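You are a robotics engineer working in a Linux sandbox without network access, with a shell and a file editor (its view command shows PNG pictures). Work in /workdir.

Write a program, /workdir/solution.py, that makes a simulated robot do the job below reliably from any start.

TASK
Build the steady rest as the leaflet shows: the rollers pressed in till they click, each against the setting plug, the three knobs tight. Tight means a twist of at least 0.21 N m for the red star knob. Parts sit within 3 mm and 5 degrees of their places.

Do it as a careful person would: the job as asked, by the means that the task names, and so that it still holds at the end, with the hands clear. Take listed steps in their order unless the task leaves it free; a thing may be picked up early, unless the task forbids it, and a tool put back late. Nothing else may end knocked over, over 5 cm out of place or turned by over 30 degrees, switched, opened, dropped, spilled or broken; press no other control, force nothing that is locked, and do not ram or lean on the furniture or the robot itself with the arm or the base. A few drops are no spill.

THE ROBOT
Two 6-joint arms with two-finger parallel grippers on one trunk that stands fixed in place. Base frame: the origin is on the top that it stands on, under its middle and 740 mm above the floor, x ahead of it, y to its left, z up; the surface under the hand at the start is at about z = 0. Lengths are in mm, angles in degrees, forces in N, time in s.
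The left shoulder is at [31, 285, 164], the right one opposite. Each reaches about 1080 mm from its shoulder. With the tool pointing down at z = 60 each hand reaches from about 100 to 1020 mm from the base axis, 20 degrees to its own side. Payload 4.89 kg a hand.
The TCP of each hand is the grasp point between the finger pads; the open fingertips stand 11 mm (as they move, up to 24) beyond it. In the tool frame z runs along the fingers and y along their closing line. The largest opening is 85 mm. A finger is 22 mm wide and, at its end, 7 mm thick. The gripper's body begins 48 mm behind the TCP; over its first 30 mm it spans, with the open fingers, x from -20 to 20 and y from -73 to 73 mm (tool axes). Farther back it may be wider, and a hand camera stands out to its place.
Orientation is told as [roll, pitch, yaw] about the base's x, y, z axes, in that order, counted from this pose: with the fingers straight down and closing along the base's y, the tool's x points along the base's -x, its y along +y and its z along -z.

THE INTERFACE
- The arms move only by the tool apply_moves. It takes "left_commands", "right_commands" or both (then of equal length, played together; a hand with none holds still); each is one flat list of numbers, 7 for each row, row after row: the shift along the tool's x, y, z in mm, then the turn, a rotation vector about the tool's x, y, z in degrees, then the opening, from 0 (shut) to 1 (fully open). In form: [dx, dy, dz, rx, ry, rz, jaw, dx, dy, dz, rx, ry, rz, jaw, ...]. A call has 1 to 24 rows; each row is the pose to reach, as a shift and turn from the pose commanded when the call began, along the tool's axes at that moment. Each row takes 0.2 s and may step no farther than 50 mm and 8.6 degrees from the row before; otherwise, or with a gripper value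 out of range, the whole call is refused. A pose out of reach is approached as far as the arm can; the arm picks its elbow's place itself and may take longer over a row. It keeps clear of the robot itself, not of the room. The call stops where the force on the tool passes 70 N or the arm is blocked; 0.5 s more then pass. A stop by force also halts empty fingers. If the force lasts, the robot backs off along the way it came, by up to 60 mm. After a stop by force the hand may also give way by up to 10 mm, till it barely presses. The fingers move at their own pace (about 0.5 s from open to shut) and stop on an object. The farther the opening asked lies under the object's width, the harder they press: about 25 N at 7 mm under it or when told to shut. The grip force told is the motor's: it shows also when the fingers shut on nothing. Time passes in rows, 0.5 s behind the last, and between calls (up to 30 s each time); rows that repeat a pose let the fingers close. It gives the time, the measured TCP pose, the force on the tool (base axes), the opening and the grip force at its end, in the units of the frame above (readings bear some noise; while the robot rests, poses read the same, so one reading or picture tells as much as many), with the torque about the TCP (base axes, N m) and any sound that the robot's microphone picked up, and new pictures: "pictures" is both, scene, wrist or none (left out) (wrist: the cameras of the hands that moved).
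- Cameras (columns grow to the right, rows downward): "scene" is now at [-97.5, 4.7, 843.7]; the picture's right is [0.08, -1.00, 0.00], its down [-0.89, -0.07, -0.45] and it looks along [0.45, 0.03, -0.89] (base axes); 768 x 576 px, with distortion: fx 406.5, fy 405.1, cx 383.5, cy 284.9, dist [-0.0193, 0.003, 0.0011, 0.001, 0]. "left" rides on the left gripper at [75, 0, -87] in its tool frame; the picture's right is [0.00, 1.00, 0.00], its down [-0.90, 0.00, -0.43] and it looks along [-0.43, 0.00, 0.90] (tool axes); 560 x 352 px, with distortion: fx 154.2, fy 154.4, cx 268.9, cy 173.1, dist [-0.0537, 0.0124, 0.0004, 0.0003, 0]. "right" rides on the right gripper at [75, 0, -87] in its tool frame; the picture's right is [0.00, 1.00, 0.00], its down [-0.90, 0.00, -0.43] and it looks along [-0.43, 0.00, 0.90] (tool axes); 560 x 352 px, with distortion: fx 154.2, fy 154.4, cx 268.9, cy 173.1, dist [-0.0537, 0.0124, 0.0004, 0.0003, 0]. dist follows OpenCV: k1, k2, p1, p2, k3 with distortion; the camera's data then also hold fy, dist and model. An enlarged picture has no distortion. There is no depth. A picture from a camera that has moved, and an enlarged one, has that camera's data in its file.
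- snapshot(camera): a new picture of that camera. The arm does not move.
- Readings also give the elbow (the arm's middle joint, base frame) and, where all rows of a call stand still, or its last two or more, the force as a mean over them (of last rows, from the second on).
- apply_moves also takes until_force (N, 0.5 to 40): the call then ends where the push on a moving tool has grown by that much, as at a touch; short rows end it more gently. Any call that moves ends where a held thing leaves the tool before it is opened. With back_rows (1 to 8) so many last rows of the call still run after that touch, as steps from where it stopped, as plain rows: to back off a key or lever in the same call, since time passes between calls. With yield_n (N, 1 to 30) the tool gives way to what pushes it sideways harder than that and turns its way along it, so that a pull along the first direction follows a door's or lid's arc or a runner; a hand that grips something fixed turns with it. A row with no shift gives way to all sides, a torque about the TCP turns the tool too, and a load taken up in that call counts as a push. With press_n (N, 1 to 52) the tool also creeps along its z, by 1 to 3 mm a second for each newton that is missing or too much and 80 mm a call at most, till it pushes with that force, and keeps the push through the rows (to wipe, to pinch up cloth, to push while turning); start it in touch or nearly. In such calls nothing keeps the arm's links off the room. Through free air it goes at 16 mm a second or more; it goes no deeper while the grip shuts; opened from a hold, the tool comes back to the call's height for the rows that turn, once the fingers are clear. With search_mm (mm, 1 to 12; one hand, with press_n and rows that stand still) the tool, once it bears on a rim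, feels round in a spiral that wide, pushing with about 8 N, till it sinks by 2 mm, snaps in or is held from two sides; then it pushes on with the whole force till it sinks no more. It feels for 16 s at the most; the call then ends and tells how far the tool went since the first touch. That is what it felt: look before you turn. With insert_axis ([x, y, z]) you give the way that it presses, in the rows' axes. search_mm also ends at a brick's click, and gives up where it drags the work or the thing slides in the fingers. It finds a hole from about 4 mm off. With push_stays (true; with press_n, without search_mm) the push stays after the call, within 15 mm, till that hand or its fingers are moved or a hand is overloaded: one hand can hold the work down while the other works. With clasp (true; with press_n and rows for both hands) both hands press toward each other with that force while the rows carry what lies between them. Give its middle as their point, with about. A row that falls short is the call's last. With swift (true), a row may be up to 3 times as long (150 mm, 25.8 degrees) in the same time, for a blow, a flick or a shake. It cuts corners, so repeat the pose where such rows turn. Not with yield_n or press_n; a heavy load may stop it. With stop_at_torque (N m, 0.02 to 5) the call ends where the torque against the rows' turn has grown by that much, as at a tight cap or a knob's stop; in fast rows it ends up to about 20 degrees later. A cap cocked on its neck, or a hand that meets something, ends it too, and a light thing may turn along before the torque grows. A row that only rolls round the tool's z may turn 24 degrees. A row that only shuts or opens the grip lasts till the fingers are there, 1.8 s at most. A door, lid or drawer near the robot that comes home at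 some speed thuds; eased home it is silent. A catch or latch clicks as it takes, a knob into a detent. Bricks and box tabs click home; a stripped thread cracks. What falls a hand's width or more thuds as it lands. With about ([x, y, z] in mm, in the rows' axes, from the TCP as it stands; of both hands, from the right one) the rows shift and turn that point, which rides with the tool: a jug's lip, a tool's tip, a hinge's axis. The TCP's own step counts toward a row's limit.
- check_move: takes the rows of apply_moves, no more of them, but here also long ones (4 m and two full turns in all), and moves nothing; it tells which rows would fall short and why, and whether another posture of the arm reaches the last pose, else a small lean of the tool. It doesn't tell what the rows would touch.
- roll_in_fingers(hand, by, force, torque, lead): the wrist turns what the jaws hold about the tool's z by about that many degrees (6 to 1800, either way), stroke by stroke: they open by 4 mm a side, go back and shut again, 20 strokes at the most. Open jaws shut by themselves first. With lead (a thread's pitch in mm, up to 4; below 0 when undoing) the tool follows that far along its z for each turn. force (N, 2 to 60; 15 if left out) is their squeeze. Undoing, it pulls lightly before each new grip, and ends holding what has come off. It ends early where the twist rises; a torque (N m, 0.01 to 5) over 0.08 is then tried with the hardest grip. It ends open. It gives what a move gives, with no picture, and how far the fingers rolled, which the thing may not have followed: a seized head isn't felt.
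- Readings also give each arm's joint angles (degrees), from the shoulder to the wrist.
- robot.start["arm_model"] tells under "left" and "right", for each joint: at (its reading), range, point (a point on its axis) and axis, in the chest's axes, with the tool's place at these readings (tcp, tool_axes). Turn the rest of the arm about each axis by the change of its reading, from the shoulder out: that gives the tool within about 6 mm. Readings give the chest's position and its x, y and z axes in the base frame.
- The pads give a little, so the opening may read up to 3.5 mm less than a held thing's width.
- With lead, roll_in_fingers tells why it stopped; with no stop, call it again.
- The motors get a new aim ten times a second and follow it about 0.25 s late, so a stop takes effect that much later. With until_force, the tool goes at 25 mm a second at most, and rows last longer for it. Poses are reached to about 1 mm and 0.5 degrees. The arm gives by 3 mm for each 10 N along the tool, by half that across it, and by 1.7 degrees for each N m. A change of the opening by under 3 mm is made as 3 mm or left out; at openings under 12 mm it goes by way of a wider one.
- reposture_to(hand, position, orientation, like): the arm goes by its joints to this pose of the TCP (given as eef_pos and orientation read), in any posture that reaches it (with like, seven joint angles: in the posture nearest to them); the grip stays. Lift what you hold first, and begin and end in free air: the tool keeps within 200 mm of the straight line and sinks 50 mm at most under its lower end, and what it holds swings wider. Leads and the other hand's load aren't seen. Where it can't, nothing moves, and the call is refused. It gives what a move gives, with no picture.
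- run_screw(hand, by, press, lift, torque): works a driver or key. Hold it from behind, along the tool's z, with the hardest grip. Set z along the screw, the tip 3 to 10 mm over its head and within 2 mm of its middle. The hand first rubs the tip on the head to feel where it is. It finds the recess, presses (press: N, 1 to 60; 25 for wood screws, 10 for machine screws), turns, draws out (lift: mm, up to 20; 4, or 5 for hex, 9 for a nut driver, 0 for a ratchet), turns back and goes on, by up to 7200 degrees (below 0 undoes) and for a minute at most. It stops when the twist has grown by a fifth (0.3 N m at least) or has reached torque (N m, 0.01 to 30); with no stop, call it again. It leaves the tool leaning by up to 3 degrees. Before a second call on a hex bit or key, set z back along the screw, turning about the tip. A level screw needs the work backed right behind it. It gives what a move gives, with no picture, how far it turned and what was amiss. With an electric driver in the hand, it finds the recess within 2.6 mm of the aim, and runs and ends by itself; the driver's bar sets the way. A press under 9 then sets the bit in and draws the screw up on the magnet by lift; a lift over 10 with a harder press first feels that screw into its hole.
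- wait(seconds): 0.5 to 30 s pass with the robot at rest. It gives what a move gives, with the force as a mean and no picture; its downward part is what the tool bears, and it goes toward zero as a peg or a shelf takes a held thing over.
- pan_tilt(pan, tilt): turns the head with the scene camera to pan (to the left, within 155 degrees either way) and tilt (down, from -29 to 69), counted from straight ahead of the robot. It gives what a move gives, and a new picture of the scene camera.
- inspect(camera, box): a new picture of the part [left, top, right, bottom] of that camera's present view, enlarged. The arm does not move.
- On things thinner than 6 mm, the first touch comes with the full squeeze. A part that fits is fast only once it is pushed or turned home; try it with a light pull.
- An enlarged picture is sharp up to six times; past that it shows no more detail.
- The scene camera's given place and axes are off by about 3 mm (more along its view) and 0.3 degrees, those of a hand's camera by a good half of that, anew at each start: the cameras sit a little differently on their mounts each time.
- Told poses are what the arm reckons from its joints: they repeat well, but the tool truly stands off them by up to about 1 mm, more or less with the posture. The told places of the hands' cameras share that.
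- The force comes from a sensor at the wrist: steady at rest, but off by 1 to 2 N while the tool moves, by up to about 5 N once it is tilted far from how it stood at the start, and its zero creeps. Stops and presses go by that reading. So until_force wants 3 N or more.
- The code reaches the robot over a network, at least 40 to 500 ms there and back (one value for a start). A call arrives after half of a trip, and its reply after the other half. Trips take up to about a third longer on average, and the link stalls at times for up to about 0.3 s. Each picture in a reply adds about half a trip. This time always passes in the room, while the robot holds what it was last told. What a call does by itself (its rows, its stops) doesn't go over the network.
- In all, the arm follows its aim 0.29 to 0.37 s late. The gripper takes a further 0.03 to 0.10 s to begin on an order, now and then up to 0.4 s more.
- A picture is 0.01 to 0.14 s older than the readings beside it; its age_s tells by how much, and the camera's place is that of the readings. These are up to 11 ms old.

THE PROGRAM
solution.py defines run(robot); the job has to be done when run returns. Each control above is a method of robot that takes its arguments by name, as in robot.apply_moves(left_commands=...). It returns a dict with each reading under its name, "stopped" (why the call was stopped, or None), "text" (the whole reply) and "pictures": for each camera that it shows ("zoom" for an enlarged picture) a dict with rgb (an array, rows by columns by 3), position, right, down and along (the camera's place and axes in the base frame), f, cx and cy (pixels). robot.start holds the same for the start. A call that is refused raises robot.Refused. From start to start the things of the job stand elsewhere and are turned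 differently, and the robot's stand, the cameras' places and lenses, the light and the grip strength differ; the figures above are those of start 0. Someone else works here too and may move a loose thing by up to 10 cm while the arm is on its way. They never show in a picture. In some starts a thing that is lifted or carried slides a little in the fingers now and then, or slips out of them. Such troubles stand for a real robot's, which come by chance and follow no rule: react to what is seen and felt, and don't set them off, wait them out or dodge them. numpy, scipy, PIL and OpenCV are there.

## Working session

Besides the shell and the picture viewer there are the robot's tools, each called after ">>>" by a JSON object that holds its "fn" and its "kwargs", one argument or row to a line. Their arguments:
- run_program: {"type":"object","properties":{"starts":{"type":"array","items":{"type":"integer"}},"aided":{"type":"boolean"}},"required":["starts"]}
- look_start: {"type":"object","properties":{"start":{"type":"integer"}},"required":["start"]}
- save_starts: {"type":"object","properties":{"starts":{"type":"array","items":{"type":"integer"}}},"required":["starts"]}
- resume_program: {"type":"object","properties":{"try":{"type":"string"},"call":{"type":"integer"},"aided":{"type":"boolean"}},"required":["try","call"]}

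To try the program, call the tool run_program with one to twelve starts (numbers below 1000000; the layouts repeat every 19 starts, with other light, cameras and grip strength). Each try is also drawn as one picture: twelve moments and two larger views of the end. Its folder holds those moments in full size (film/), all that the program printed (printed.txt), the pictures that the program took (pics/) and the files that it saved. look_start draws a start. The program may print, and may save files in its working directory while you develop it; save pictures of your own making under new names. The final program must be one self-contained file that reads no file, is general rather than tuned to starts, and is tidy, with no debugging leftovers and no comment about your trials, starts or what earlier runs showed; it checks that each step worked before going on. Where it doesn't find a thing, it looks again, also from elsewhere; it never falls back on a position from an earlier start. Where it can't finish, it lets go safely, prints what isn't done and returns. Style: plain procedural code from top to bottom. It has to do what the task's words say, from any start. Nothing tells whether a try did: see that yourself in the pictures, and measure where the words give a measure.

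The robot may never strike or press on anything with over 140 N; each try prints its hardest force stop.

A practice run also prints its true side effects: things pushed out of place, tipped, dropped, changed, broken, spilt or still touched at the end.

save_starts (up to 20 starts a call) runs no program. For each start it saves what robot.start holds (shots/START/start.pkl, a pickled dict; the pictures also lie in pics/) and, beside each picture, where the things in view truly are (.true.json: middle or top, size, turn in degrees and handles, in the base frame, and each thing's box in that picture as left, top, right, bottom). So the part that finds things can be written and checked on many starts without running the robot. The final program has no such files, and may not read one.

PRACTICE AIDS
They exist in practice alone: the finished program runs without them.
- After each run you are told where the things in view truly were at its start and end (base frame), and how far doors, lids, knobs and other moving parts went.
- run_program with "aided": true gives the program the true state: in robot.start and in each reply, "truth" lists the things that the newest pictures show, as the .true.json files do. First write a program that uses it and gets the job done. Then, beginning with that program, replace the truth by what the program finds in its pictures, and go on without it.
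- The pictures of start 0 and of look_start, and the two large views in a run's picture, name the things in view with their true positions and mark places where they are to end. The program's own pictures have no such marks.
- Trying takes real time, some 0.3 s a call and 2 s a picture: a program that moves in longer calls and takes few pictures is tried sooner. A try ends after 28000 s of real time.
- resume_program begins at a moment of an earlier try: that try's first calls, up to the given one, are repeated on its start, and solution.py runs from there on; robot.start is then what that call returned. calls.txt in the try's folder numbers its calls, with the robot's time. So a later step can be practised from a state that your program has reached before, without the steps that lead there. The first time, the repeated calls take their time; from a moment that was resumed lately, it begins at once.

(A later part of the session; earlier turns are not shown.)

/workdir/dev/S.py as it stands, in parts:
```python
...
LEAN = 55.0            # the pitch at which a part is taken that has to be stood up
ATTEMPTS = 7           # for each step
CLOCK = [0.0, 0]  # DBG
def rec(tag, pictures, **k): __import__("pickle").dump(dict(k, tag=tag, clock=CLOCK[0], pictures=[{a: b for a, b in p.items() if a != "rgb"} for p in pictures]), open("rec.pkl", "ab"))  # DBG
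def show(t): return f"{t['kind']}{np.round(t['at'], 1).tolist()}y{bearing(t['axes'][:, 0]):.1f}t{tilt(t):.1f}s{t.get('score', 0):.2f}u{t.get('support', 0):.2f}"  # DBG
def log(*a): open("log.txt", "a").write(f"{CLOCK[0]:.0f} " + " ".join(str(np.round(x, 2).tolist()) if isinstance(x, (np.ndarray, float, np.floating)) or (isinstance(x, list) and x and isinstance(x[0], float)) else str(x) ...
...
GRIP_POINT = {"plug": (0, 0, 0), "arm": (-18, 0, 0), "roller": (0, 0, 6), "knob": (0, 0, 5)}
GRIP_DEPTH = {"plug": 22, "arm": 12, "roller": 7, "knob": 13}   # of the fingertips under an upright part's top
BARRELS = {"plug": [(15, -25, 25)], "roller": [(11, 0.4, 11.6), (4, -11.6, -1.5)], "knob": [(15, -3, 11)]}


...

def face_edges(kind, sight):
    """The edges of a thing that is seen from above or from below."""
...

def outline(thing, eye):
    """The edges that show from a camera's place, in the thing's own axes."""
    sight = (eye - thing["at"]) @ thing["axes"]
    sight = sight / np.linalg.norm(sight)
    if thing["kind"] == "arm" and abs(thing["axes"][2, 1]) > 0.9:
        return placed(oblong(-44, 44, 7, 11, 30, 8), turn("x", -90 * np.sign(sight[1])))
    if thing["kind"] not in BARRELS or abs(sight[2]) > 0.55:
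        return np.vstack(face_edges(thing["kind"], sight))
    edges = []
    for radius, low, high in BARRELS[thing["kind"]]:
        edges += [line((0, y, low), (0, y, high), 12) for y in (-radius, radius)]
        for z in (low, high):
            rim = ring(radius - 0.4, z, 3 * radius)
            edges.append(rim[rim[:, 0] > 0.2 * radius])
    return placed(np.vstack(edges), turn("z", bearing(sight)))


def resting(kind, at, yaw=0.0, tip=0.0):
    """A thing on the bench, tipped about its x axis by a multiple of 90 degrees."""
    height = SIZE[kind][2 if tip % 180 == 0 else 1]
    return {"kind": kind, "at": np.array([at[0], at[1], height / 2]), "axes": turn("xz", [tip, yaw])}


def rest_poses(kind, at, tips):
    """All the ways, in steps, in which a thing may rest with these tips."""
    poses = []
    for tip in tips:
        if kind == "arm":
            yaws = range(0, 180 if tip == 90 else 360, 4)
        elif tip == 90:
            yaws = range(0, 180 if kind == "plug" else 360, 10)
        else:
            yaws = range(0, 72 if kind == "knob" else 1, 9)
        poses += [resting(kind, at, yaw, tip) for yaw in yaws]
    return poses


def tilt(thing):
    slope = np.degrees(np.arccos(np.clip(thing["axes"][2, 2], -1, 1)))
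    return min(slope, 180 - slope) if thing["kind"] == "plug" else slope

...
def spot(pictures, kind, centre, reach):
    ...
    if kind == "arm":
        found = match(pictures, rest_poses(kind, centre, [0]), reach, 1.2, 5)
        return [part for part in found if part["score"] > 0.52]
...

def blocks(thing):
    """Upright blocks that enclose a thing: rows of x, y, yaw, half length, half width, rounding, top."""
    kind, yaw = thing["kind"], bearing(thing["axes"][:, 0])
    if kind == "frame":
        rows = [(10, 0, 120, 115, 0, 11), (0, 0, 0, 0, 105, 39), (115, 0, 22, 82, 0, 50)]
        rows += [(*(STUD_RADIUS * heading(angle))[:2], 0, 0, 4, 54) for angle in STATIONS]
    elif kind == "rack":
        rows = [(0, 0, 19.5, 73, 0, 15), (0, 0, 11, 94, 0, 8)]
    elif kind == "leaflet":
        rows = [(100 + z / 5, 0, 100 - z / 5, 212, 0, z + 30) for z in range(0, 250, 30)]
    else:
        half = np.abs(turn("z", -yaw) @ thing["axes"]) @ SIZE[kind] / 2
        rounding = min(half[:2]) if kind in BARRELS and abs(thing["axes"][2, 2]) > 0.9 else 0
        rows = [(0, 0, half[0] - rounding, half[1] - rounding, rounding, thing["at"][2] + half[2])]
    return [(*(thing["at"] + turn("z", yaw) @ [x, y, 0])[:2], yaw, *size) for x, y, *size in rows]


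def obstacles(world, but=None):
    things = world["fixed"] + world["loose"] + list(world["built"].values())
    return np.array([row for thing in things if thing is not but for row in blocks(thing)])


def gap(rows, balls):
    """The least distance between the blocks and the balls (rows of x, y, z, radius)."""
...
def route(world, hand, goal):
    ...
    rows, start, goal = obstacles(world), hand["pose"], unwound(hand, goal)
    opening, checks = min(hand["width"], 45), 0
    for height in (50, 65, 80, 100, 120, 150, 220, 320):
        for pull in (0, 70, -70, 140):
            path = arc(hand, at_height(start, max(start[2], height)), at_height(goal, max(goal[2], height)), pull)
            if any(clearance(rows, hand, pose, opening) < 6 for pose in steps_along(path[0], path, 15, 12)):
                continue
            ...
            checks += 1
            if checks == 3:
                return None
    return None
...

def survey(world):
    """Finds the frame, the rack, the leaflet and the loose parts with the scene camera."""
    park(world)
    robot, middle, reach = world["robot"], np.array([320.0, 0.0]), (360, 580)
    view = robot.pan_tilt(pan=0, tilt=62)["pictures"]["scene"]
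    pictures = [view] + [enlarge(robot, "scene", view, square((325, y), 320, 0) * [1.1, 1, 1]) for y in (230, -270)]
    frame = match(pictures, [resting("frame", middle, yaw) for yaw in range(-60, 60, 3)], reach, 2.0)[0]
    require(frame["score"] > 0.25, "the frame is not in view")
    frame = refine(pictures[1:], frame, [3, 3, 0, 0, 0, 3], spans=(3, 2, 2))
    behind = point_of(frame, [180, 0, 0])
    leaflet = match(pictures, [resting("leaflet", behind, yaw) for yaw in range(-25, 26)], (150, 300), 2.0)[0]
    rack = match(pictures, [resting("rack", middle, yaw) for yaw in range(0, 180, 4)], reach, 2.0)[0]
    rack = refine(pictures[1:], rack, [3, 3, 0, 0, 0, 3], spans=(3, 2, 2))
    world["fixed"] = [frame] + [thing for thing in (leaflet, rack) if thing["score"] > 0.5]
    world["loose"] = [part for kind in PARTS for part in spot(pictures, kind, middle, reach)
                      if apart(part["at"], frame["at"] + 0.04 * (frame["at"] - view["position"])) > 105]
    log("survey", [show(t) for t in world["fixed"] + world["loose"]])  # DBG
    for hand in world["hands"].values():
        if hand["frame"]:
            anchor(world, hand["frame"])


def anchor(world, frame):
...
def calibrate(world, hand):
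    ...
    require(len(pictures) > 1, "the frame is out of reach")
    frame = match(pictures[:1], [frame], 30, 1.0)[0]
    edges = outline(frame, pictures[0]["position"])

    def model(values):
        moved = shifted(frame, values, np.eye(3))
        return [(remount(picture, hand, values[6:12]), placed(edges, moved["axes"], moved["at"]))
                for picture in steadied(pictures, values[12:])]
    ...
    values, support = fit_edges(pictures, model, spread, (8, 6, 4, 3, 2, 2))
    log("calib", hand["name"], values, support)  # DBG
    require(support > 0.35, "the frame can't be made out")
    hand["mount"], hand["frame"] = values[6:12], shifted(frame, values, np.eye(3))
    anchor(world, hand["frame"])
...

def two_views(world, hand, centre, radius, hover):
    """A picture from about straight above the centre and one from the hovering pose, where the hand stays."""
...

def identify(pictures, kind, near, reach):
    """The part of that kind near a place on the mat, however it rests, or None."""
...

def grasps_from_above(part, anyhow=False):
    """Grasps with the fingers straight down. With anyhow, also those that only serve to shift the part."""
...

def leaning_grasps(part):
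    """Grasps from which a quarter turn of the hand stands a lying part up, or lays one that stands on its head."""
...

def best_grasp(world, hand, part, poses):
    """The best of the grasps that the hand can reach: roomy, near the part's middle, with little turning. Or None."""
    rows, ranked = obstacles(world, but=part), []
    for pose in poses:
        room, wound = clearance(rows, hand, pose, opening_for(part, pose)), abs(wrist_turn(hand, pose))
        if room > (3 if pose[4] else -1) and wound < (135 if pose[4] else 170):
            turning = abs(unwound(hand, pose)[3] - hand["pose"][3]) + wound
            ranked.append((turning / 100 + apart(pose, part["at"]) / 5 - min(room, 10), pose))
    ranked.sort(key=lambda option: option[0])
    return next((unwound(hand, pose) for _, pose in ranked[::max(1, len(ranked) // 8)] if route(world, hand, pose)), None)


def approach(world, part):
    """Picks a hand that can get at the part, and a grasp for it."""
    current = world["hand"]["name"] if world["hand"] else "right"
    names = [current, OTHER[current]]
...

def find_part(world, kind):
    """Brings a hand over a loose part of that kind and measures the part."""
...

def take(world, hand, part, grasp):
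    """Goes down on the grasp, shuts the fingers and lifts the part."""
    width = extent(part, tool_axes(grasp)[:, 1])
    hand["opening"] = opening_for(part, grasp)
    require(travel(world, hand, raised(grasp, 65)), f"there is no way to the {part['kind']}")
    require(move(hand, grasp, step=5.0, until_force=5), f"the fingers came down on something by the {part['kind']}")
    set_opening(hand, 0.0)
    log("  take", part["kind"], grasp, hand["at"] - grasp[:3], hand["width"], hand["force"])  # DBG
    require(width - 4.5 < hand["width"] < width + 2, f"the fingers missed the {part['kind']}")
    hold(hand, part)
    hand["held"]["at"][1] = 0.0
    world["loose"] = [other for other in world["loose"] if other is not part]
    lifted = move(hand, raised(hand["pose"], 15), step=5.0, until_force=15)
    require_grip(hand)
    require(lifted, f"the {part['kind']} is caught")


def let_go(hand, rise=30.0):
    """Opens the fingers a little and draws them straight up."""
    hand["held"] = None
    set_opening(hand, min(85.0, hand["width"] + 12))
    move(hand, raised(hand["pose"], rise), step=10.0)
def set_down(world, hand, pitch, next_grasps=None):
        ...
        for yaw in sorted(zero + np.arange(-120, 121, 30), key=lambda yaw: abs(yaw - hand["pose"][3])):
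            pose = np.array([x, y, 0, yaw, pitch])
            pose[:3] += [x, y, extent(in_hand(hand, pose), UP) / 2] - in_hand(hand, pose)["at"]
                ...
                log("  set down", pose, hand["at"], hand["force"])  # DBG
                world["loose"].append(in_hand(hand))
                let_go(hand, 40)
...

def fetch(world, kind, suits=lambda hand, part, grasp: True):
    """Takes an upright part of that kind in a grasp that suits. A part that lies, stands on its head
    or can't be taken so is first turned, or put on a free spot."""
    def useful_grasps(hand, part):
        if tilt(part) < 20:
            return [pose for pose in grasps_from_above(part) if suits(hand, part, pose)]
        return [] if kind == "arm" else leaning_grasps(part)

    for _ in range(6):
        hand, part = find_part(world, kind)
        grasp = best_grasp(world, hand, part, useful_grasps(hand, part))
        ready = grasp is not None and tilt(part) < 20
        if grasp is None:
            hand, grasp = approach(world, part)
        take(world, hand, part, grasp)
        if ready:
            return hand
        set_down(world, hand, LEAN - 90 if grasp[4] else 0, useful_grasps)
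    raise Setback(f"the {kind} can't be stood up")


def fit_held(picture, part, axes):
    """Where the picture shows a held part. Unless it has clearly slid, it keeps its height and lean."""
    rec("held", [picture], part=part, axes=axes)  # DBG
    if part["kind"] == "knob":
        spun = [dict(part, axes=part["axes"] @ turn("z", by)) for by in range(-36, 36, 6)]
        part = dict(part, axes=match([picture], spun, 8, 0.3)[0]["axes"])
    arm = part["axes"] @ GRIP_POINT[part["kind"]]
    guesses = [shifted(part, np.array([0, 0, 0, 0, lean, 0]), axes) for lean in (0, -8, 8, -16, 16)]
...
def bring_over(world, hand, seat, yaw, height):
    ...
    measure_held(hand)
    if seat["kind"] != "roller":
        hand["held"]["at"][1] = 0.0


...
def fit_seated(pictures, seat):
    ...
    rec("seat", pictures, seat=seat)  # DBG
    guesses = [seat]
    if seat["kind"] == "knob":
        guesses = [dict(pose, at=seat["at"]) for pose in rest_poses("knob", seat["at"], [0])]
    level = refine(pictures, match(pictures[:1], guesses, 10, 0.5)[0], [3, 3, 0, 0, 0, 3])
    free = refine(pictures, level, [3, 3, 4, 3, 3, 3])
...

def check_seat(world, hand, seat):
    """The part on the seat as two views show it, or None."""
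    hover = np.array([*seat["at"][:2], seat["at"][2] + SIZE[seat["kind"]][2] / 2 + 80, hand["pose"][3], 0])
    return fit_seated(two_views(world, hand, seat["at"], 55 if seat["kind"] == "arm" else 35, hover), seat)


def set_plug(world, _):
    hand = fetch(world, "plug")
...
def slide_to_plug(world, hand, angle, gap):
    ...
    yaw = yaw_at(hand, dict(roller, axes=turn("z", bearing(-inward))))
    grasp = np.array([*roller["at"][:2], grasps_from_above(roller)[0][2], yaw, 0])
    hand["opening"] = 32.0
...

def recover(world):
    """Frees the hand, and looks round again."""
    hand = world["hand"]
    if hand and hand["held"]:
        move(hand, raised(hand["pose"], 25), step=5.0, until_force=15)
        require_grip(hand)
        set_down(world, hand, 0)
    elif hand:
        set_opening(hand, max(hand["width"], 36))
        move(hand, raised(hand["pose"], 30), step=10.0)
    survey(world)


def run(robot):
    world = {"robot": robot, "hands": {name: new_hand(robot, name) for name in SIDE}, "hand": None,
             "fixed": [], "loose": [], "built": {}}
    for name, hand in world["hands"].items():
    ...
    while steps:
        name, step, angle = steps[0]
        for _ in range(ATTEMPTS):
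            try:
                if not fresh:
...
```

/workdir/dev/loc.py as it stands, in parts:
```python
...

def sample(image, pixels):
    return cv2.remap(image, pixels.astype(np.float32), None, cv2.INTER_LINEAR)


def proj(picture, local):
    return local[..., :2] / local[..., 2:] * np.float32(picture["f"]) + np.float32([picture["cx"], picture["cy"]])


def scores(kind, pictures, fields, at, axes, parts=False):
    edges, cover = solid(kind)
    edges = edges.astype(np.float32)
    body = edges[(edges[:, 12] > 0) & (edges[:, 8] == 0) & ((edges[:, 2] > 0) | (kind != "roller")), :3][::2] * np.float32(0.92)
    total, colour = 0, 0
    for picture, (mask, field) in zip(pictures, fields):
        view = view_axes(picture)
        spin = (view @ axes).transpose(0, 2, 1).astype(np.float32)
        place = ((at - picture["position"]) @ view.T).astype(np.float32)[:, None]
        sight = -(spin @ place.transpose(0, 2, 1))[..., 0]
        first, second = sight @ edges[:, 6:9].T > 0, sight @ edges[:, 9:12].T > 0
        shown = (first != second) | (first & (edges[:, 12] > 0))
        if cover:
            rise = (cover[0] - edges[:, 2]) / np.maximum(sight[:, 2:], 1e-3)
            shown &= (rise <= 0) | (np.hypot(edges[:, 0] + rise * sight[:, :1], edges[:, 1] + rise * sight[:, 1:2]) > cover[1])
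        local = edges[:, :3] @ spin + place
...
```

View /workdir/view/a.png

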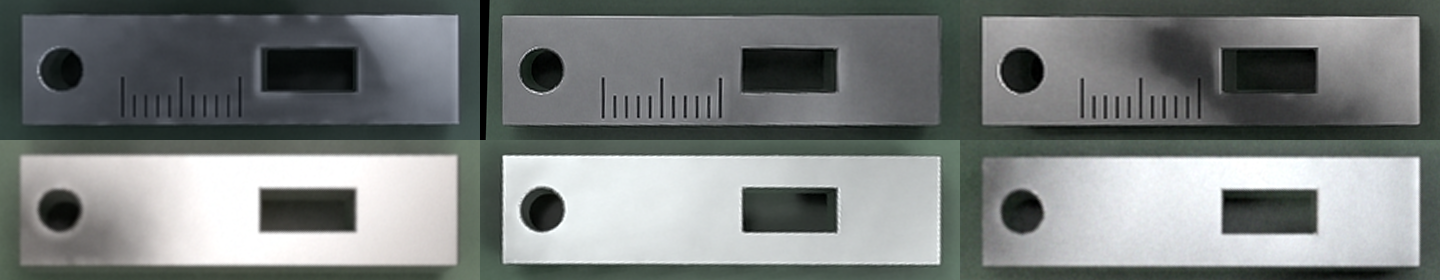

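```bash
cd /workdir/dev; cp -r /workdir/dev /tmp/dev_011; python - <<'E'
from ed import *
# ---- shapes
sub('b0_shapes.py','''GRIP_DEPTH = {"plug": 22, "arm": 12, "roller": 7, "knob": 13}   # of the fingertips under an upright part's top
BARRELS = {"plug": [(15, -25, 25)], "roller": [(11, 0.4, 11.6), (4, -11.6, -1.5)], "knob": [(15, -3, 11)]}
''','''GRIP_DEPTH = {"plug": -4, "arm": 5, "roller": 1, "knob": 6}   # of the fingertips under an upright part's grip point
''')
fn('b0_shapes.py','face_edges','')
fn('b0_shapes.py','outline','''
def outline(thing, eye):
    """The edges of an upright thing that show from a camera's place, in the thing's own axes."""
    kind, sight = thing["kind"], (eye - thing["at"]) @ thing["axes"]
    sight = sight / np.linalg.norm(sight)
    if kind == "plug":
        edges = [ring(13.5, 26, 60), ring(15, 24.5, 60)]
    elif kind == "arm":
        edges = [oblong(-44, 44, 11, 7, 30, 10), oblong(4.2, 23.7, 4.46, 7, 10, 5), ring(4.3, 7, 24, x=HOLE[0])]
    elif kind == "roller":
        edges = [ring(10.2, 12, 48), ring(11, 11.2, 32), ring(5, 12.3, 32), near_side(ring(11, 0.8, 32), sight)]
    elif kind == "knob":
        edges = [star(13.85, 12), star(15.17, 10.4), near_side(star(15.17, -2.6), sight)]
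    elif kind == "rack":
        edges = [placed(oblong(-73, 73, 19.5, 7.5, 40, 10), turn("z", 90))]
        edges += [ring(4.4, 7.5, 12, y=y) for y in (-49, 0, 49)]
    elif kind == "leaflet":
        edges = [line((0, -210, 0), (0, 210, 0), 80)] + [line((0, y, 0), (50, y, 100), 20) for y in (-210, 210)]
    else:
        station = [ring(2.95, 21.1, 16, x=STUD_RADIUS)]
        station += [line((62, y, 6.7), (100, y, 6.7), 15) for y in (-17.8, -12.4, 12.4, 17.8)]
        edges = [ring(59.9, 0, 90), ring(102.4, 0, 150)[15:136], ring(43.2, 0, 60), ring(16.3, 0, 30)]
        edges += [placed(np.vstack(station), turn("z", angle)) for angle in STATIONS]
    return np.vstack(edges)


def prism(contour, low, high, sharp=False):
    """The edge points of a prism along z. Each row also holds the normals of the two faces that
    meet there, and whether the edge is sharp: a smooth one shows only where it bounds the view."""
    out, ones = np.cross(contour[:, 3:], UP), np.ones((len(contour), 1))
    rows = [np.c_[placed(contour, np.eye(3), z * UP), out, ones * side * UP, ones]
            for z, side in ((low, -1), (high, 1))]
    before, between = np.roll(out, 1, 0), (contour[:, :3] + np.roll(contour[:, :3], 1, 0)) / 2
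    if sharp:
        between = out * (out * contour[:, :3]).sum(1)[:, None]
        between = between + np.roll(between, 1, 0)
    for z in np.linspace(low, high, int((high - low) / 5) + 3)[1:-1]:
        rows.append(np.c_[between + z * UP, ones * UP, out, before, ones * sharp][(out * before).sum(1) < 0.999])
    return np.vstack(rows)


def on_face(edges):
    """Edges drawn on a part's top or bottom face, in the rows of prism."""
    normals = np.sign(edges[:, 2:3]) * UP
    return np.c_[edges, normals, normals, np.ones(len(edges))]


def solid(kind):
    """All the edges of a part, for any view of it."""
    if kind == "plug":
        return prism(ring(15, 0, 24), -25, 25)
    if kind == "roller":
        return np.vstack([prism(ring(11, 0, 20), 0.4, 11.6), prism(ring(4, 0, 8), -11.6, -2), on_face(ring(5, 12, 10))])
    if kind == "knob":
        return np.vstack([prism(star(15.17, 0)[::2], -2.6, 11.2), prism(ring(8, 0, 14), -11.7, -3.1),
                          on_face(ring(3.6, -12, 8))])
    half = np.vstack([line((-44, -11, 0), (44, -11, 0), 15), line((44, -11, 0), (44, 11, 0), 4)])
    holes = [edges for z in (-7, 7) for edges in (oblong(4.2, 23.7, 4.46, z, 4, 2), ring(4.3, z, 8, x=HOLE[0]))]
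    return np.vstack([prism(np.vstack([half, -half]), -7, 7, sharp=True), on_face(np.vstack(holes))])
''')
fn('b0_shapes.py','resting','''
def resting(kind, at, yaw=0.0):
    """A thing that stands upright on the bench."""
    return {"kind": kind, "at": np.array([at[0], at[1], SIZE[kind][2] / 2]), "axes": turn("z", yaw)}
''')
fn('b0_shapes.py','rest_poses','''
def spun(part):
    """The part in all the ways, in steps, that it may be turned about its axis."""
    yaws = {"arm": range(0, 360, 4), "knob": range(-36, 36, 6)}.get(part["kind"], [0])
    return [dict(part, axes=part["axes"] @ turn("z", yaw)) for yaw in yaws]
''')
sub('e_spot.py','rest_poses(kind, centre, [0])','spun(resting(kind, centre))',2)
open('e_spot.py','a').write('''

def sample(image, pixels):
    return cv2.remap(image, pixels.astype(np.float32), None, cv2.INTER_LINEAR)


def evidence(picture, kind, known):
    """Where a picture has the colour of that kind of part, and its edges, with the known things left out."""
    image = cv2.GaussianBlur(picture["rgb"].astype(np.float32), (0, 0), 0.7)
    free = np.ones(image.shape[:2], np.float32)
    for thing in known:
        edges = solid(thing["kind"]) if thing["kind"] in PARTS else outline(thing, picture["position"])
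        points = placed(edges[:, :6], thing["axes"], thing["at"])[:, :3]
        if ((points - picture["position"]) @ picture["along"]).min() > 20:
            cv2.fillConvexPoly(free, cv2.convexHull(project(picture, points).astype(np.int32)), 0)
    free = cv2.erode(free, np.ones((5, 5)))
    return colour_masks(image)[kind] * free, edge_field(image) * free[..., None]


def likeness(picture, mask, field, kind, at, axes, margin):
    """For many poses of a part at once: how well an enlarged picture's edges, and its colour inside
    and outside the part's bounds, agree with them."""
    edges = solid(kind).astype(np.float32)
    points, normals = edges[:, :3], edges[:, 6:9] + edges[:, 9:12]
    spin = (view_axes(picture) @ axes).transpose(0, 2, 1).astype(np.float32)
    place = ((at - picture["position"]) @ view_axes(picture).T).astype(np.float32)[:, None]
    sight = -(spin @ place.transpose(0, 2, 1))[..., 0]
    first, second = sight @ edges[:, 6:9].T > 0, sight @ edges[:, 9:12].T > 0
    shown = (first != second) | (first & (edges[:, 12] > 0))
    if kind in OVERHANG:
        level, radius = OVERHANG[kind]
        rise = (level - points[:, 2]) / np.maximum(sight[:, 2:], 1e-3)
        shown &= (rise <= 0) | (np.hypot(*(points[:, i] + rise * sight[:, i:i + 1] for i in (0, 1))) > radius)
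    outward = np.float32(margin) * normals / np.linalg.norm(normals, axis=1)[:, None]
    local = [(points + shift) @ spin + place for shift in (0, edges[:, 3:6], -outward, outward)]
    pixels, ahead, inside, outside = (spots[..., :2] * (np.float32(picture["f"]) / spots[..., 2:])
                                      + np.float32([picture["cx"], picture["cy"]]) for spots in local)
    u, v = np.moveaxis(ahead - pixels, -1, 0)
    length, found = np.hypot(u, v) + 1e-6, sample(field, pixels)
    sharpness = (found[..., 0] * (u * u - v * v) - found[..., 1] * 2 * u * v) / length
    bounds = length * shown * (first != second) * ((points[:, 2] > 0) | (kind != "roller"))
    contrast = sample(mask, inside) - 0.5 * sample(mask, outside)
    return np.array([(sharpness * shown).sum(1) / (length * shown).sum(1), (contrast * bounds).sum(1) / bounds.sum(1)])


def scale_marks(pictures, arm):
    """How clearly the pictures show the scale on the arm's top face."""
    grid = np.mgrid[-24:0:0.3, -8.5:-5.4, 7:8][..., 0].T
    ripples = [0.0]
    for picture in pictures:
        if (picture["position"] - arm["at"]) @ arm["axes"][:, 2] > 30:
            pixels = project(picture, grid.reshape(-1, 3) @ arm["axes"].T + arm["at"]).reshape(*grid.shape[:2], 2)
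            shade = np.log(sample(picture["rgb"].astype(np.float32), pixels).mean((0, 2)) + 8)
            ripples.append(np.abs(np.fft.rfft(np.diff(shade))[9:12]).max() / len(shade) * 5)
    return max(ripples)


def locate(pictures, kind, centre, reach, known):
    """The pose, any way up and at any height, in which a part near the centre best explains the pictures.
    Many poses are drawn where the colour fits; the better ones are jolted, less and less, and the best is kept."""
    random, total = np.random.default_rng(0), 1500
    fields = [evidence(picture, kind, known) for picture in pictures]
    scale = pictures[0]["f"] / np.linalg.norm(centre - pictures[0]["position"])
    at = np.c_[centre[:2] + random.uniform(-reach, reach, (90000, 2)), random.uniform(6, 85, 90000)]
    filled = np.prod([sample(cv2.GaussianBlur(mask, (0, 0), 4 * scale), project(picture, at).reshape(300, 300, 2)) + 0.02
                      for picture, (mask, _) in zip(pictures, fields)], axis=0, dtype=float).ravel() ** 1.5
    at = random.choice(at, 6 * total, p=filled / filled.sum())
    angles = random.uniform(0, 360, at.shape)
    if kind == "arm":
        angles[:, :2] = random.choice([0, 90], (len(at), 2), p=[0.75, 0.25]) + random.normal(0, 12, (len(at), 2))
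    axes = turn("xyz", angles)
    for count, step in zip(np.geomspace(total / 3, 4, 22).astype(int), np.geomspace(6, 0.4, 22)):
        blur = 0.4 * step * scale
        views = [(picture, cv2.GaussianBlur(mask, (0, 0), blur), cv2.GaussianBlur(field, (0, 0), blur) * (1 + blur) ** 0.6)
                 for picture, (mask, field) in zip(pictures, fields)]
        score = sum(likeness(*view, kind, at, axes, 1.2 + 0.6 * step).sum(0) for view in views)
        best = np.repeat(np.argsort(-score)[:count], total // count)
        jolted = (np.diff(best, prepend=-1) == 0)[:, None]
        jolt = jolted * random.normal(0, step, (len(best), 6)) * random.uniform(0, 1.5, (len(best), 1))
        flips = turn("xy", 180 * jolted * (random.random((len(best), 2)) < 0.06))
        middle = at[best] + axes[best] @ BULK[kind] + jolt[:, :3]
        axes = axes[best] @ Rotation.from_rotvec(jolt[:, 3:] * 2 / np.array(SIZE[kind])[[1, 0, 0]]).as_matrix() @ flips
        at = middle - axes @ BULK[kind]
        score = sum(likeness(*view, kind, at, axes, 1.2 + 0.6 * step).sum(0) for view in views)
        pick = score.reshape(count, -1).argmax(1) + np.arange(0, len(best), total // count)
        at, axes = at[pick], axes[pick]
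    best = score[pick].argmax()
    part = {"kind": kind, "at": at[best], "axes": axes[best], "score": score[pick][best] / 2 / len(pictures)}
    if kind == "arm":
        flipped = dict(part, axes=part["axes"] @ turn("x", 180))
        down = min(part, flipped, key=lambda arm: arm["axes"][2, 2])
        part = max(part, flipped, key=lambda arm: scale_marks(pictures, arm) + SCALE_SHOWS * (arm is down) * abs(arm["axes"][2, 2]))
    return part
''')
sub('b0_shapes.py','''GRIP_DEPTH =''','''BULK = {"plug": (0, 0, 0), "arm": (0, 0, 0), "roller": (0, 0, 6), "knob": (0, 0, 4)}   # the middle of a part's body
OVERHANG = {"roller": (0, 11), "knob": (-3, 14)}   # level and radius of the face that hides a pin or hub from above
SCALE_SHOWS = 0.03
GRIP_DEPTH =''')

# ---- route
fn('f_route.py','blocks','''
def blocks(thing):
    """Upright blocks that enclose a thing: rows of x, y, yaw, half length, half width, rounding, top."""
    kind, yaw = thing["kind"], bearing(thing["axes"][:, 0])
    if kind == "frame":
        rows = [(10, 0, 0, 120, 115, 0, 11), (0, 0, 0, 0, 0, 103, RING_TOP), (115, 0, 0, 22, 82, 0, 50)]
        for angle in STATIONS:
            rows += [(*(turn("z", angle) @ [81, y, 0])[:2], angle, 20, 3, 0, 39) for y in (-15, 15)]
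            rows += [(*(STUD_RADIUS * heading(angle))[:2], 0, 0, 0, 4, 54)]
    elif kind == "rack":
        rows = [(0, 0, 0, 19.5, 73, 0, 15), (0, 0, 0, 11, 94, 0, 8)]
    elif kind == "leaflet":
        rows = [(100 + z / 5, 0, 0, 100 - z / 5, 212, 0, z + 30) for z in range(0, 250, 30)]
    else:
        half = np.abs(turn("z", -yaw) @ thing["axes"]) @ SIZE[kind] / 2
        rounding = min(half[:2]) if kind != "arm" and abs(thing["axes"][2, 2]) > 0.9 else 0
        rows = [(0, 0, 0, half[0] - rounding, half[1] - rounding, rounding, thing["at"][2] + half[2])]
    return [(*(thing["at"] + turn("z", yaw) @ [x, y, 0])[:2], yaw + angle, *size) for x, y, angle, *size in rows]
''')
fn('f_route.py','obstacles','''
def obstacles(world, but=None):
    things = world["fixed"] + world["loose"] + list(world["built"].values())
    bases = [(*hand["base"], 0, 0, 0, 76, 190) for hand in world["hands"].values()]
    return np.array(bases + [row for thing in things if thing is not but for row in blocks(thing)])
''')
sub('f_route.py','''    opening, checks = min(hand["width"], 45), 0
''','''    opening, checks = max(hand["width"], hand["opening"]), 0
    margin = min(6, clearance(rows[:2], hand, start, opening), clearance(rows[:2], hand, goal, opening))
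''')
sub('f_route.py','opening) < 6 for pose','opening) < margin - 0.1 for pose')
sub('f_route.py','''            if checks == 3:
''','''            if checks == 5 or "no clear posture" in verdict:
''')

# ---- look
fn('g_look.py','survey','''
def survey(world):
    """Finds the frame, the rack, the leaflet and the loose parts with the scene camera."""
    park(world)
    robot, middle, reach = world["robot"], np.array([320.0, 0.0]), (400, 600)
    view = robot.pan_tilt(pan=0, tilt=62)["pictures"]["scene"]
    pictures = [view] + [enlarge(robot, "scene", view, square((325, y), 320, 0) * [1.1, 1, 1]) for y in (230, -270)]
    frame = match(pictures, [resting("frame", middle, yaw) for yaw in range(-60, 60, 3)], reach, 2.0)[0]
    require(frame["score"] > 0.25, "the frame is not in view")
    frame = refine(pictures[1:], frame, [3, 3, 0, 0, 0, 3], spans=(3, 2, 2))
    behind = point_of(frame, [180, 0, 0])
    leaflet = match(pictures, [resting("leaflet", behind, yaw) for yaw in range(-25, 26)], (150, 300), 2.0)[0]
    rack = match(pictures, [resting("rack", middle, yaw) for yaw in range(0, 180, 4)], reach, 2.0)[0]
    rack = refine(pictures[1:], rack, [3, 3, 0, 0, 0, 3], spans=(3, 2, 2))
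    world["fixed"] = [frame] + [thing for thing in (leaflet, rack) if thing["score"] > 0.5]
    world["loose"] = [part for kind in PARTS for part in spot(pictures, kind, middle, reach)
                      if 110 < apart(part["at"], frame["at"]) < WORK_RADIUS]
    log("survey", [show(t) for t in world["fixed"] + world["loose"]])  # DBG
    for hand in world["hands"].values():
        if hand["frame"]:
            anchor(world, hand["frame"])
''')
sub('a_head.py','''ATTEMPTS =''','''WORK_RADIUS = 590.0    # things farther from the frame belong to other jobs
ATTEMPTS =''')
sub('g_look.py','''    frame = match(pictures[:1], [frame], 30, 1.0)[0]
    edges = outline(frame, pictures[0]["position"])
''','''    seen = np.concatenate([match([picture], [frame], 30, 1.0)[0]["at"][:2] - frame["at"][:2] for picture in pictures])
    sums = np.vstack([np.c_[np.eye(2), -(view_axes(picture).T @ hand["eye_axes"])[:2, :2]] for picture in pictures])
    rough = np.insert(np.linalg.lstsq(sums, seen, rcond=None)[0], [2] * 4 + [4] * 4, 0)
    frame, edges = shifted(frame, rough, np.eye(3)), outline(frame, pictures[0]["position"])
''')
sub('g_look.py','remount(picture, hand, values[6:12])','remount(picture, hand, rough[6:] + values[6:12])')
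sub('g_look.py','hand["frame"] = values[6:12], shifted','hand["frame"] = rough[6:] + values[6:12], shifted')
sub('g_look.py','log("calib", hand["name"], values, support)','log("calib", hand["name"], support, rough[6:8], rough[6:] + values[6:12], values[12:])')
sub('g_look.py','require(support > 0.35,','require(support > 0.55,')
fn('g_look.py','two_views','''
def look_at(world, hand, centre, radius, count):
    """Pictures of a place from different sides. Of two, the first is from as straight above as can be."""
    rows, pictures, options = obstacles(world), [], []
    for shift, way in [(0, 0)] + [(shift, way) for shift in (55, 110) for way in range(0, 360, 45)]:
        for yaw in range(0, 360, 30):
            pose = np.array([*(centre + shift * heading(way))[:2], centre[2] + max(95, 30 + radius), yaw, 0])
            eye = pose[:3] + tool_axes(pose) @ hand["eye"]
            x, y, z = (centre - eye) @ tool_axes(pose)
            if -0.7 < x / z < 0.25 and abs(y / z) < 0.6 and abs(wrist_turn(hand, pose)) < 165:
                options.append((unwound(hand, pose), eye, shift))

    def merit(option):
        pose, eye, shift = option
        others = [apart(eye, picture["position"]) for picture in pictures]
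        spread = min(130, *others) if others else -abs(apart(eye, centre) - (0 if count == 2 else 75))
        return spread - shift / 3 - abs(pose[3] - hand["pose"][3]) / 8

    hand["opening"] = 85.0 if count > 2 else 45.0
    options = [option for option in options if clearance(rows, hand, option[0], hand["opening"]) > 6]
    while options and len(pictures) < count:
        options.sort(key=merit)
        pose, eye, _ = options.pop()
        if travel(world, hand, pose):
            pictures.append(hand_picture(hand, centre, radius))
            options = [option for option in options if apart(option[1], eye) > 40]
    return pictures


def hands_for(world, at):
    """The hands' names, the likelier one for that place first."""
    current = world["hand"]["name"] if world["hand"] else "right"
    return sorted([current, OTHER[current]], key=lambda name: not 250 < apart(at, world["hands"][name]["base"]) < 850)


def views_of(world, centre, radius, count):
    """Pictures of a place from whichever hand can get to see it; none if neither can."""
    for name in hands_for(world, centre):
        pictures = look_at(world, use_hand(world, name), centre, radius, count)
        if len(pictures) > 1:
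            return pictures
    return []
''')
fn('g_look.py','identify','''
def upright_part(world, guess):
    """The part as it stands upright on the mat or in the rack near the guess, or None."""
    kind = guess["kind"]
    pictures = views_of(world, guess["at"], 62 if kind == "arm" else 42, 2)
    if not pictures:
        return None
    rec("identify", pictures, kind=kind, near=guess["at"], truth=TRUTH(world))  # DBG
    part = match(pictures[:1], spun(resting(kind, guess["at"])), 20, 0.5)[0]
    fits = [refine(pictures, dict(part, at=part["at"] + floor * UP), [3, 3, 0, 0, 0, 5])
            for floor in ((0, RACK_FLOOR) if kind == "roller" else (0,))]
    part = max(fits, key=lambda fit: fit["support"])
    log("  ident", show(part), scale_marks(pictures, part) if kind == "arm" else "")  # DBG
    if part["support"] > 0.66 and (kind != "arm" or scale_marks(pictures, part) > SCALE_SHOWS):
        return part
    return None


def stray_part(world, kind, centre):
    """A part that isn't known yet, however and wherever it rests round the centre, or None."""
    known = world["fixed"][2:] + world["loose"] + list(world["built"].values())
    part = {"at": np.array([centre[0], centre[1], 25.0])}
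    for radius, reach in ((120, 110), (62 if kind == "arm" else 45, 20)):
        pictures = views_of(world, part["at"], radius, 3)
        if not pictures:
            return None
        rec("stray", pictures, kind=kind, centre=part["at"], reach=reach, known=known, truth=TRUTH(world))  # DBG
        part = locate(pictures, kind, part["at"], reach, known)
        log("  stray", reach, show(part))  # DBG
        if part["score"] < 0.45:
            return None
    return part


def find_part(world, kind):
    """Measures a loose part of that kind. One that is missing is first looked for where it may have
    fallen; if no other is left, the whole bench is searched."""
    frame = world["fixed"][0]
    guesses = sorted((part for part in world["loose"] if part["kind"] == kind),
                     key=lambda part: part.get("rank", 0) + apart(part["at"], frame["at"])
                     - (1000 * part.get("score", 0) if kind == "plug" else 0))
    wanted = (1 if kind == "plug" else len(STATIONS)) - sum(key[0] == kind for key in world["built"])
    part = None
    while part is None:
        if world["hints"] and len(guesses) < wanted:
            part = stray_part(world, kind, world["hints"].pop(0))
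        elif guesses:
            guess = guesses.pop(0)
            part = upright_part(world, guess)
            world["loose"] = [other for other in world["loose"] if other is not guess]
            part = part or stray_part(world, kind, guess["at"])
        else:
            require(world["unsearched"], f"no loose {kind} is to be found")
            place = min(world["unsearched"], key=lambda place: apart(place, frame["at"]))
            world["unsearched"].remove(place)
            if apart(place, frame["at"]) < WORK_RADIUS - 60:
                part = stray_part(world, kind, place)
    world["loose"].append(part)
    return part
''')
open('a_head.py','a').write('')
sub('a_head.py','def show(t)','def TRUTH(world): return world["robot"].wait(seconds=0.5).get("truth") if "truth" in world["robot"].start else None  # DBG\ndef show(t)')

# ---- handle
fn('h_handle.py','grasps_from_above','''
def grasp_at(point, yaw, pitch, depth):
    """The pose with the pads over the point and the fingertips that far under it, short of the bench."""
    pose = np.array([0, 0, 0, yaw, pitch], float)
    axes = tool_axes(pose)
    pose[:2] = (point - axes @ [0, 0, FINGER_LENGTH - 8])[:2]
    pose[2] = max(point[2] - depth, 1.5) - axes[2, 2] * FINGER_LENGTH + 11 * abs(axes[2, 0])
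    return pose


def grip_yaws(part):
    """The yaws at which the fingers close across a part."""
    if part["kind"] == "arm":
        along = part["axes"][:, 0 if abs(part["axes"][2, 0]) < 0.8 else 2]
    elif 20 < tilt(part) < 160:
        along = part["axes"][:, 2]
    else:
        return range(0, 360, 15)
    return bearing(along) + np.array([0, 180])


def working_grasps(part):
    """Grasps from straight above, in which an upright part is put on the frame."""
    point = point_of(part, GRIP_POINT[part["kind"]])
    return [grasp_at(point, yaw, 0, GRIP_DEPTH[part["kind"]]) for yaw in grip_yaws(part)]
''')
fn('h_handle.py','leaning_grasps','''
def turning_grasps(part):
    """Leaning grasps from which the hand turns a part up by as much as a quarter: the side that it comes from goes on top."""
    kind, yaws = part["kind"], grip_yaws(part)
    if len(yaws) == 2 and kind != "plug" and (kind != "arm" or abs(part["axes"][2, 0]) >= 0.8):
        yaws = yaws[:1]
    point, pitch = point_of(part, BULK[kind]), LEAN * min(tilt(part), 90) / 90
    return [grasp_at(point + heading(yaw) * max(0, 14.4 - extent(part, heading(yaw)) / 2), yaw, pitch, 13) for yaw in yaws]


def shifting_grasps(part):
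    """Any grasps that serve to take a part from where it is to a free spot."""
    point, yaws = point_of(part, BULK[part["kind"]]), list(grip_yaws(part))[::1]
    if part["kind"] != "arm" and abs(tilt(part) - 90) < 15:
        yaws += [yaw + 90 for yaw in yaws]
    options = []
    for yaw in yaws:
        length = extent(part, heading(yaw))
        for share in (0, -0.2, 0.2, -0.35, 0.35):
            rise = part["axes"][2, 0] * (part["axes"][:, 0] @ heading(yaw)) if length > 60 else 0
            options.append((point + share * length * (heading(yaw) + rise * UP), yaw))
    return [grasp_at(point, yaw, pitch, depth + abs(pitch) / 10) for point, yaw in options
            for pitch in (0, -30, 30, LEAN) for depth in ((7, 4, 1, -2) if pitch == 0 else (7,))]
''')
fn('h_handle.py','best_grasp','''
def best_grasp(world, hand, part, poses):
    """The best of the grasps that the hand can reach, or None: roomy, upright, well down over the
    part's middle, with little turning, and unlike those that have failed."""
    rows, ranked, middle = obstacles(world, but=part), [], point_of(part, BULK[part["kind"]])
    for pose in poses:
        room, wound = clearance(rows, hand, pose, opening_for(part, pose)), abs(wrist_turn(hand, pose))
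        if room > (1 if pose[4] else -1) and wound < (135 if pose[4] else 170):
            pad = pose[:3] + tool_axes(pose) @ [0, 0, FINGER_LENGTH - 8]
            turning = abs(unwound(hand, pose)[3] - hand["pose"][3]) + wound + 10 * abs(pose[4])
            failures = sum(apart(pose, other) < 15 and abs(wrap(pose[3] - other[3], 180)) < 25 for other in world["failed"])
            ranked.append((turning / 100 + np.linalg.norm(pad - middle) / 1.5 - min(room, 10) + 5 * failures, pose))
    ranked.sort(key=lambda option: option[0])
    return next((unwound(hand, pose) for _, pose in ranked[::1 + len(ranked) // 60] if route(world, hand, pose)), None)
''')
fn('h_handle.py','approach','''
def choose_grasp(world, part, grasps):
    """A hand that can get at the part with one of grasps(hand, part), and that grasp; or None, None."""
    for name in hands_for(world, part["at"]):
        hand = use_hand(world, name)
        grasp = best_grasp(world, hand, part, grasps(hand, part))
        if grasp is not None:
            return hand, grasp
    return None, None
''')
fn('h_handle.py','find_part','')
fn('h_handle.py','take','''
def take(world, hand, part, grasp):
    """Goes down on the grasp, shuts the fingers and lifts the part."""
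    hand["opening"] = opening_for(part, grasp)
    require(travel(world, hand, raised(grasp, 65)), f"there is no way to the {part['kind']}")
    world["failed"].append(grasp)
    move(hand, grasp, step=5.0, until_force=5)
    require(hand["at"][2] < grasp[2] + 4, f"the fingers came down on something by the {part['kind']}")
    set_opening(hand, 0.0)
    log("  take", part["kind"], grasp, hand["at"] - grasp[:3], hand["width"], hand["force"])  # DBG
    require(hand["width"] > 5, f"the fingers missed the {part['kind']}")
    hold(hand, part)
    hand["held"]["at"][1] = 0.0
    world["loose"] = [other for other in world["loose"] if other is not part]
    lifted = move(hand, raised(hand["pose"], 15), step=5.0, until_force=15)
    require_grip(hand)
    if not lifted:
        let_go(hand)
        raise Setback(f"the {part['kind']} is caught")
    world["failed"].pop()
''')
sub('h_handle.py','''world["loose"].append(in_hand(hand))''','''world["loose"].append(dict(in_hand(hand), rank=-1000))''')
sub('h_handle.py','pose = np.array([x, y, 0, yaw, pitch])','pose = np.array([x, y, 0, yaw, pitch], float)')
fn('h_handle.py','fetch','''
def fetch(world, kind, suits=lambda hand, part, grasp: True):
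    """Takes an upright part of that kind in a grasp that suits. A part that lies, stands on its head
    or can't be taken so is first turned, or put on a free spot."""
    def useful_grasps(hand, part):
        if tilt(part) < 20:
            return [pose for pose in working_grasps(part) if suits(hand, part, pose)]
        return turning_grasps(part)

    for _ in range(8):
        part = find_part(world, kind)
        hand, grasp = None, None
        if part["at"][2] < extent(part, UP) / 2 + 7:
            hand, grasp = choose_grasp(world, part, useful_grasps)
        if hand:
            take(world, hand, part, grasp)
            if tilt(part) < 20:
                return hand
            set_down(world, hand, grasp[4] * (1 - 90 / LEAN), useful_grasps)
        else:
            hand, grasp = choose_grasp(world, part, lambda hand, part: shifting_grasps(part))
            if hand is None:
                part["rank"] = 1000
                continue
            take(world, hand, part, grasp)
            set_down(world, hand, grasp[4], useful_grasps)
    raise Setback(f"the {kind} can't be got at")
''')
sub('h_handle.py','''        spun = [dict(part, axes=part["axes"] @ turn("z", by)) for by in range(-36, 36, 6)]
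        part = dict(part, axes=match([picture], spun, 8, 0.3)[0]["axes"])
''','''        part = dict(part, axes=match([picture], spun(part), 8, 0.3)[0]["axes"])
''')
E
python - <<'E'
import sys; sys.path.insert(0,'/workdir/dev')
import os; os.chdir('/workdir/dev')
from ed import *
sub('i_build.py','''    if seat["kind"] != "roller":
        hand["held"]["at"][1] = 0.0
''','')
sub('i_build.py','''    guesses = [seat]
    if seat["kind"] == "knob":
        guesses = [dict(pose, at=seat["at"]) for pose in rest_poses("knob", seat["at"], [0])]
''','''    guesses = spun(seat) if seat["kind"] == "knob" else [seat]
''')
fn('i_build.py','check_seat','''
def check_seat(world, hand, seat):
    """The part on the seat as two views show it, or None."""
    pictures = look_at(world, hand, seat["at"], 55 if seat["kind"] == "arm" else 35, 2)
    require(len(pictures) > 1, "there is no room to look")
    return fit_seated(pictures, seat)
''')
sub('i_build.py','grasps_from_above(roller)','working_grasps(roller)')
fn('i_build.py','recover','''
def recover(world):
    """Frees the hand, and looks round again."""
    hand, places = world["hand"], []
    if hand:
        places = [hand["at"]]
        if hand["held"] and move(hand, raised(hand["pose"], 25), step=5.0, until_force=15):
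            set_down(world, hand, hand["pose"][4])
        else:
            let_go(hand)
    survey(world)
    world["hints"] = places + [world["fixed"][0]["at"]]
''')
sub('i_build.py','''"fixed": [], "loose": [], "built": {}}''','''"fixed": [], "loose": [], "built": {}, "hints": [], "unsearched": [], "failed": []}''')
sub('i_build.py','''        name, step, angle = steps[0]
''','''        name, step, angle = steps[0]
        world["unsearched"] = [(x, y) for x in range(50, 650, 180) for y in range(-540, 541, 180)]
''')
E
cat > x_drop.py <<'E'


def run(robot):
    world = {"robot": robot, "hands": {name: new_hand(robot, name) for name in SIDE}, "hand": None,
             "fixed": [], "loose": [], "built": {}, "hints": [], "unsearched": [], "failed": []}
    rng = np.random.default_rng(int(robot.start["left_eef_pos"][0] * 10) + 1)
    for name, hand in world["hands"].items():
        swing(hand, 140 * SIDE[name])
    recover(world)
    steps = [("plug", set_plug, 0)] + [("arm", set_arm, a) for a in STATIONS] + [("roller", set_roller, 60), ("roller", None, 0), ("knob", None, 0), ("knob", None, 0)]
    for kind, step, angle in steps:
        world["unsearched"] = [(x, y) for x in range(50, 650, 180) for y in range(-540, 541, 180)]
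        dropped = False
        for attempt in range(5):
            try:
                if attempt:
                    recover(world)
                log("STEP", kind, angle)
                if not dropped:
                    hand = fetch(world, kind)
                    frame = world["fixed"][0]
                    for _ in range(20):
                        on = rng.random() < 0.65
                        at = frame["at"] + (rng.uniform(20, 125) if on else rng.uniform(160, 220)) * heading(rng.uniform(0, 360))
                        pose = np.array([at[0], at[1], rng.uniform(95, 125) if on else rng.uniform(70, 100), 0, rng.choice([0, 0, -30, 30, 50])])
                        pose[3] = wrist_zero(hand, pose) + rng.uniform(-100, 100)
                        if at[0] < frame["at"][0] + 100 and clearance(obstacles(world), hand, pose, 60) > 2 and travel(world, hand, pose):
                            break
                    hand["held"] = None
                    set_opening(hand, 60.0)
                    dropped = True
                    log("DROP", pose)
                    raise Setback("dropped")
                if step:
                    step(world, angle)
                else:
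                    hand = fetch(world, kind)
                    measure_held(hand)
                    set_down(world, hand, 0)
                    world["loose"][-1]["rank"] = 0
                log("DONE", kind)
                break
            except (Setback, robot.Refused) as e:
                log("SETBACK", kind, e)
        else:
            log("GAVE UP", kind)
            break
E
./mk.sh x_drop.py; python -m pyflakes ../solution.py 2>&1 | head; python - <<'E'
from dr import *
from S import *
v=[]
for r in allrec('011_*',['identify'])+allrec('012_*',['identify'])[::3]+[r for r in allrec('012_*',['drop']) if r['true']['centre'][2]==7]:
    if r['kind']!='arm': continue
    P=full(r)
    if r['tag']=='drop': P=P[1::2]; near=np.array(r['true']['centre'])
    else: near=r['near']
    a=refine(P,match(P[:1],spun(resting('arm',near)),20,0.5)[0],[3,3,0,0,0,5])
    v.append((r['true']['tilt'] if 'true' in r else 0,round(scale_marks(P,a),3),round(scale_marks(P[1:2],a),3)))
print(v)
E
```

```text
python3.13: No module named pyflakes
[(0, np.float32(0.478), np.float32(0.474)), (0, np.float32(0.74), np.float32(0.545)), (0, np.float32(0.747), np.float32(0.695)), (0, np.float32(0.941), np.float32(0.941)), (0, np.float32(0.791), np.float32(0.767)), (0, np.float32(0.644), np.float32(0.535)), (0, np.float32(0.696), np.float32(0.64)), (0, np.float32(0.655), np.float32(0.545)), (0, np.float32(0.74), np.float32(0.577)), (0, np.float32(0.698), np.float32(0.698)), (0, np.float32(0.37), np.float32(0.298)), (0, np.float32(0.869), np.float32(0.869)), (0, np.float32(0.768), np.float32(0.768)), (0, np.float32(0.421), np.float32(0.403)), (0, np.float32(0.523), np.float32(0.523)), (0, np.float32(0.535), np.float32(0.371)), (0, np.float32(0.45), np.float32(0.45)), (0, np.float32(0.516), np.float32(0.516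)), (0, np.float32(0.528), np.float32(0.528)), (0, np.float32(0.584), np.float32(0.52)), (0, np.float32(0.579), np.float32(0.571)), (0, np.float32(0.877), np.float32(0.877)), (0, np.float32(0.733), np.float32(0.547)), (0, np.float32(0.303), np.float32(0.241)), (0, np.float32(0.437), np.float32(0.366)), (0, np.float32(0.561), np.float32(0.42)), (0, np.float32(0.659), np.float32(0.175)), (0, np.float32(0.463), np.float32(0.285)), (0, np.float32(0.587), np.float32(0.587)), (0, np.float32(0.366), np.float32(0.316)), (180, np.float32(0.002), np.float32(0.002)), (0, np.float32(0.338), np.float32(0.338)), (0, np.float32(0.574), np.float32(0.573)), (0, np.float32(0.721), np.float32(0.632)), (180, np.float32(0.002), np.float32(0.001)), (180, np.float32(0.007), np.float32(0.007)), (0, np.float32(0.536), np.float32(0.271))]
```

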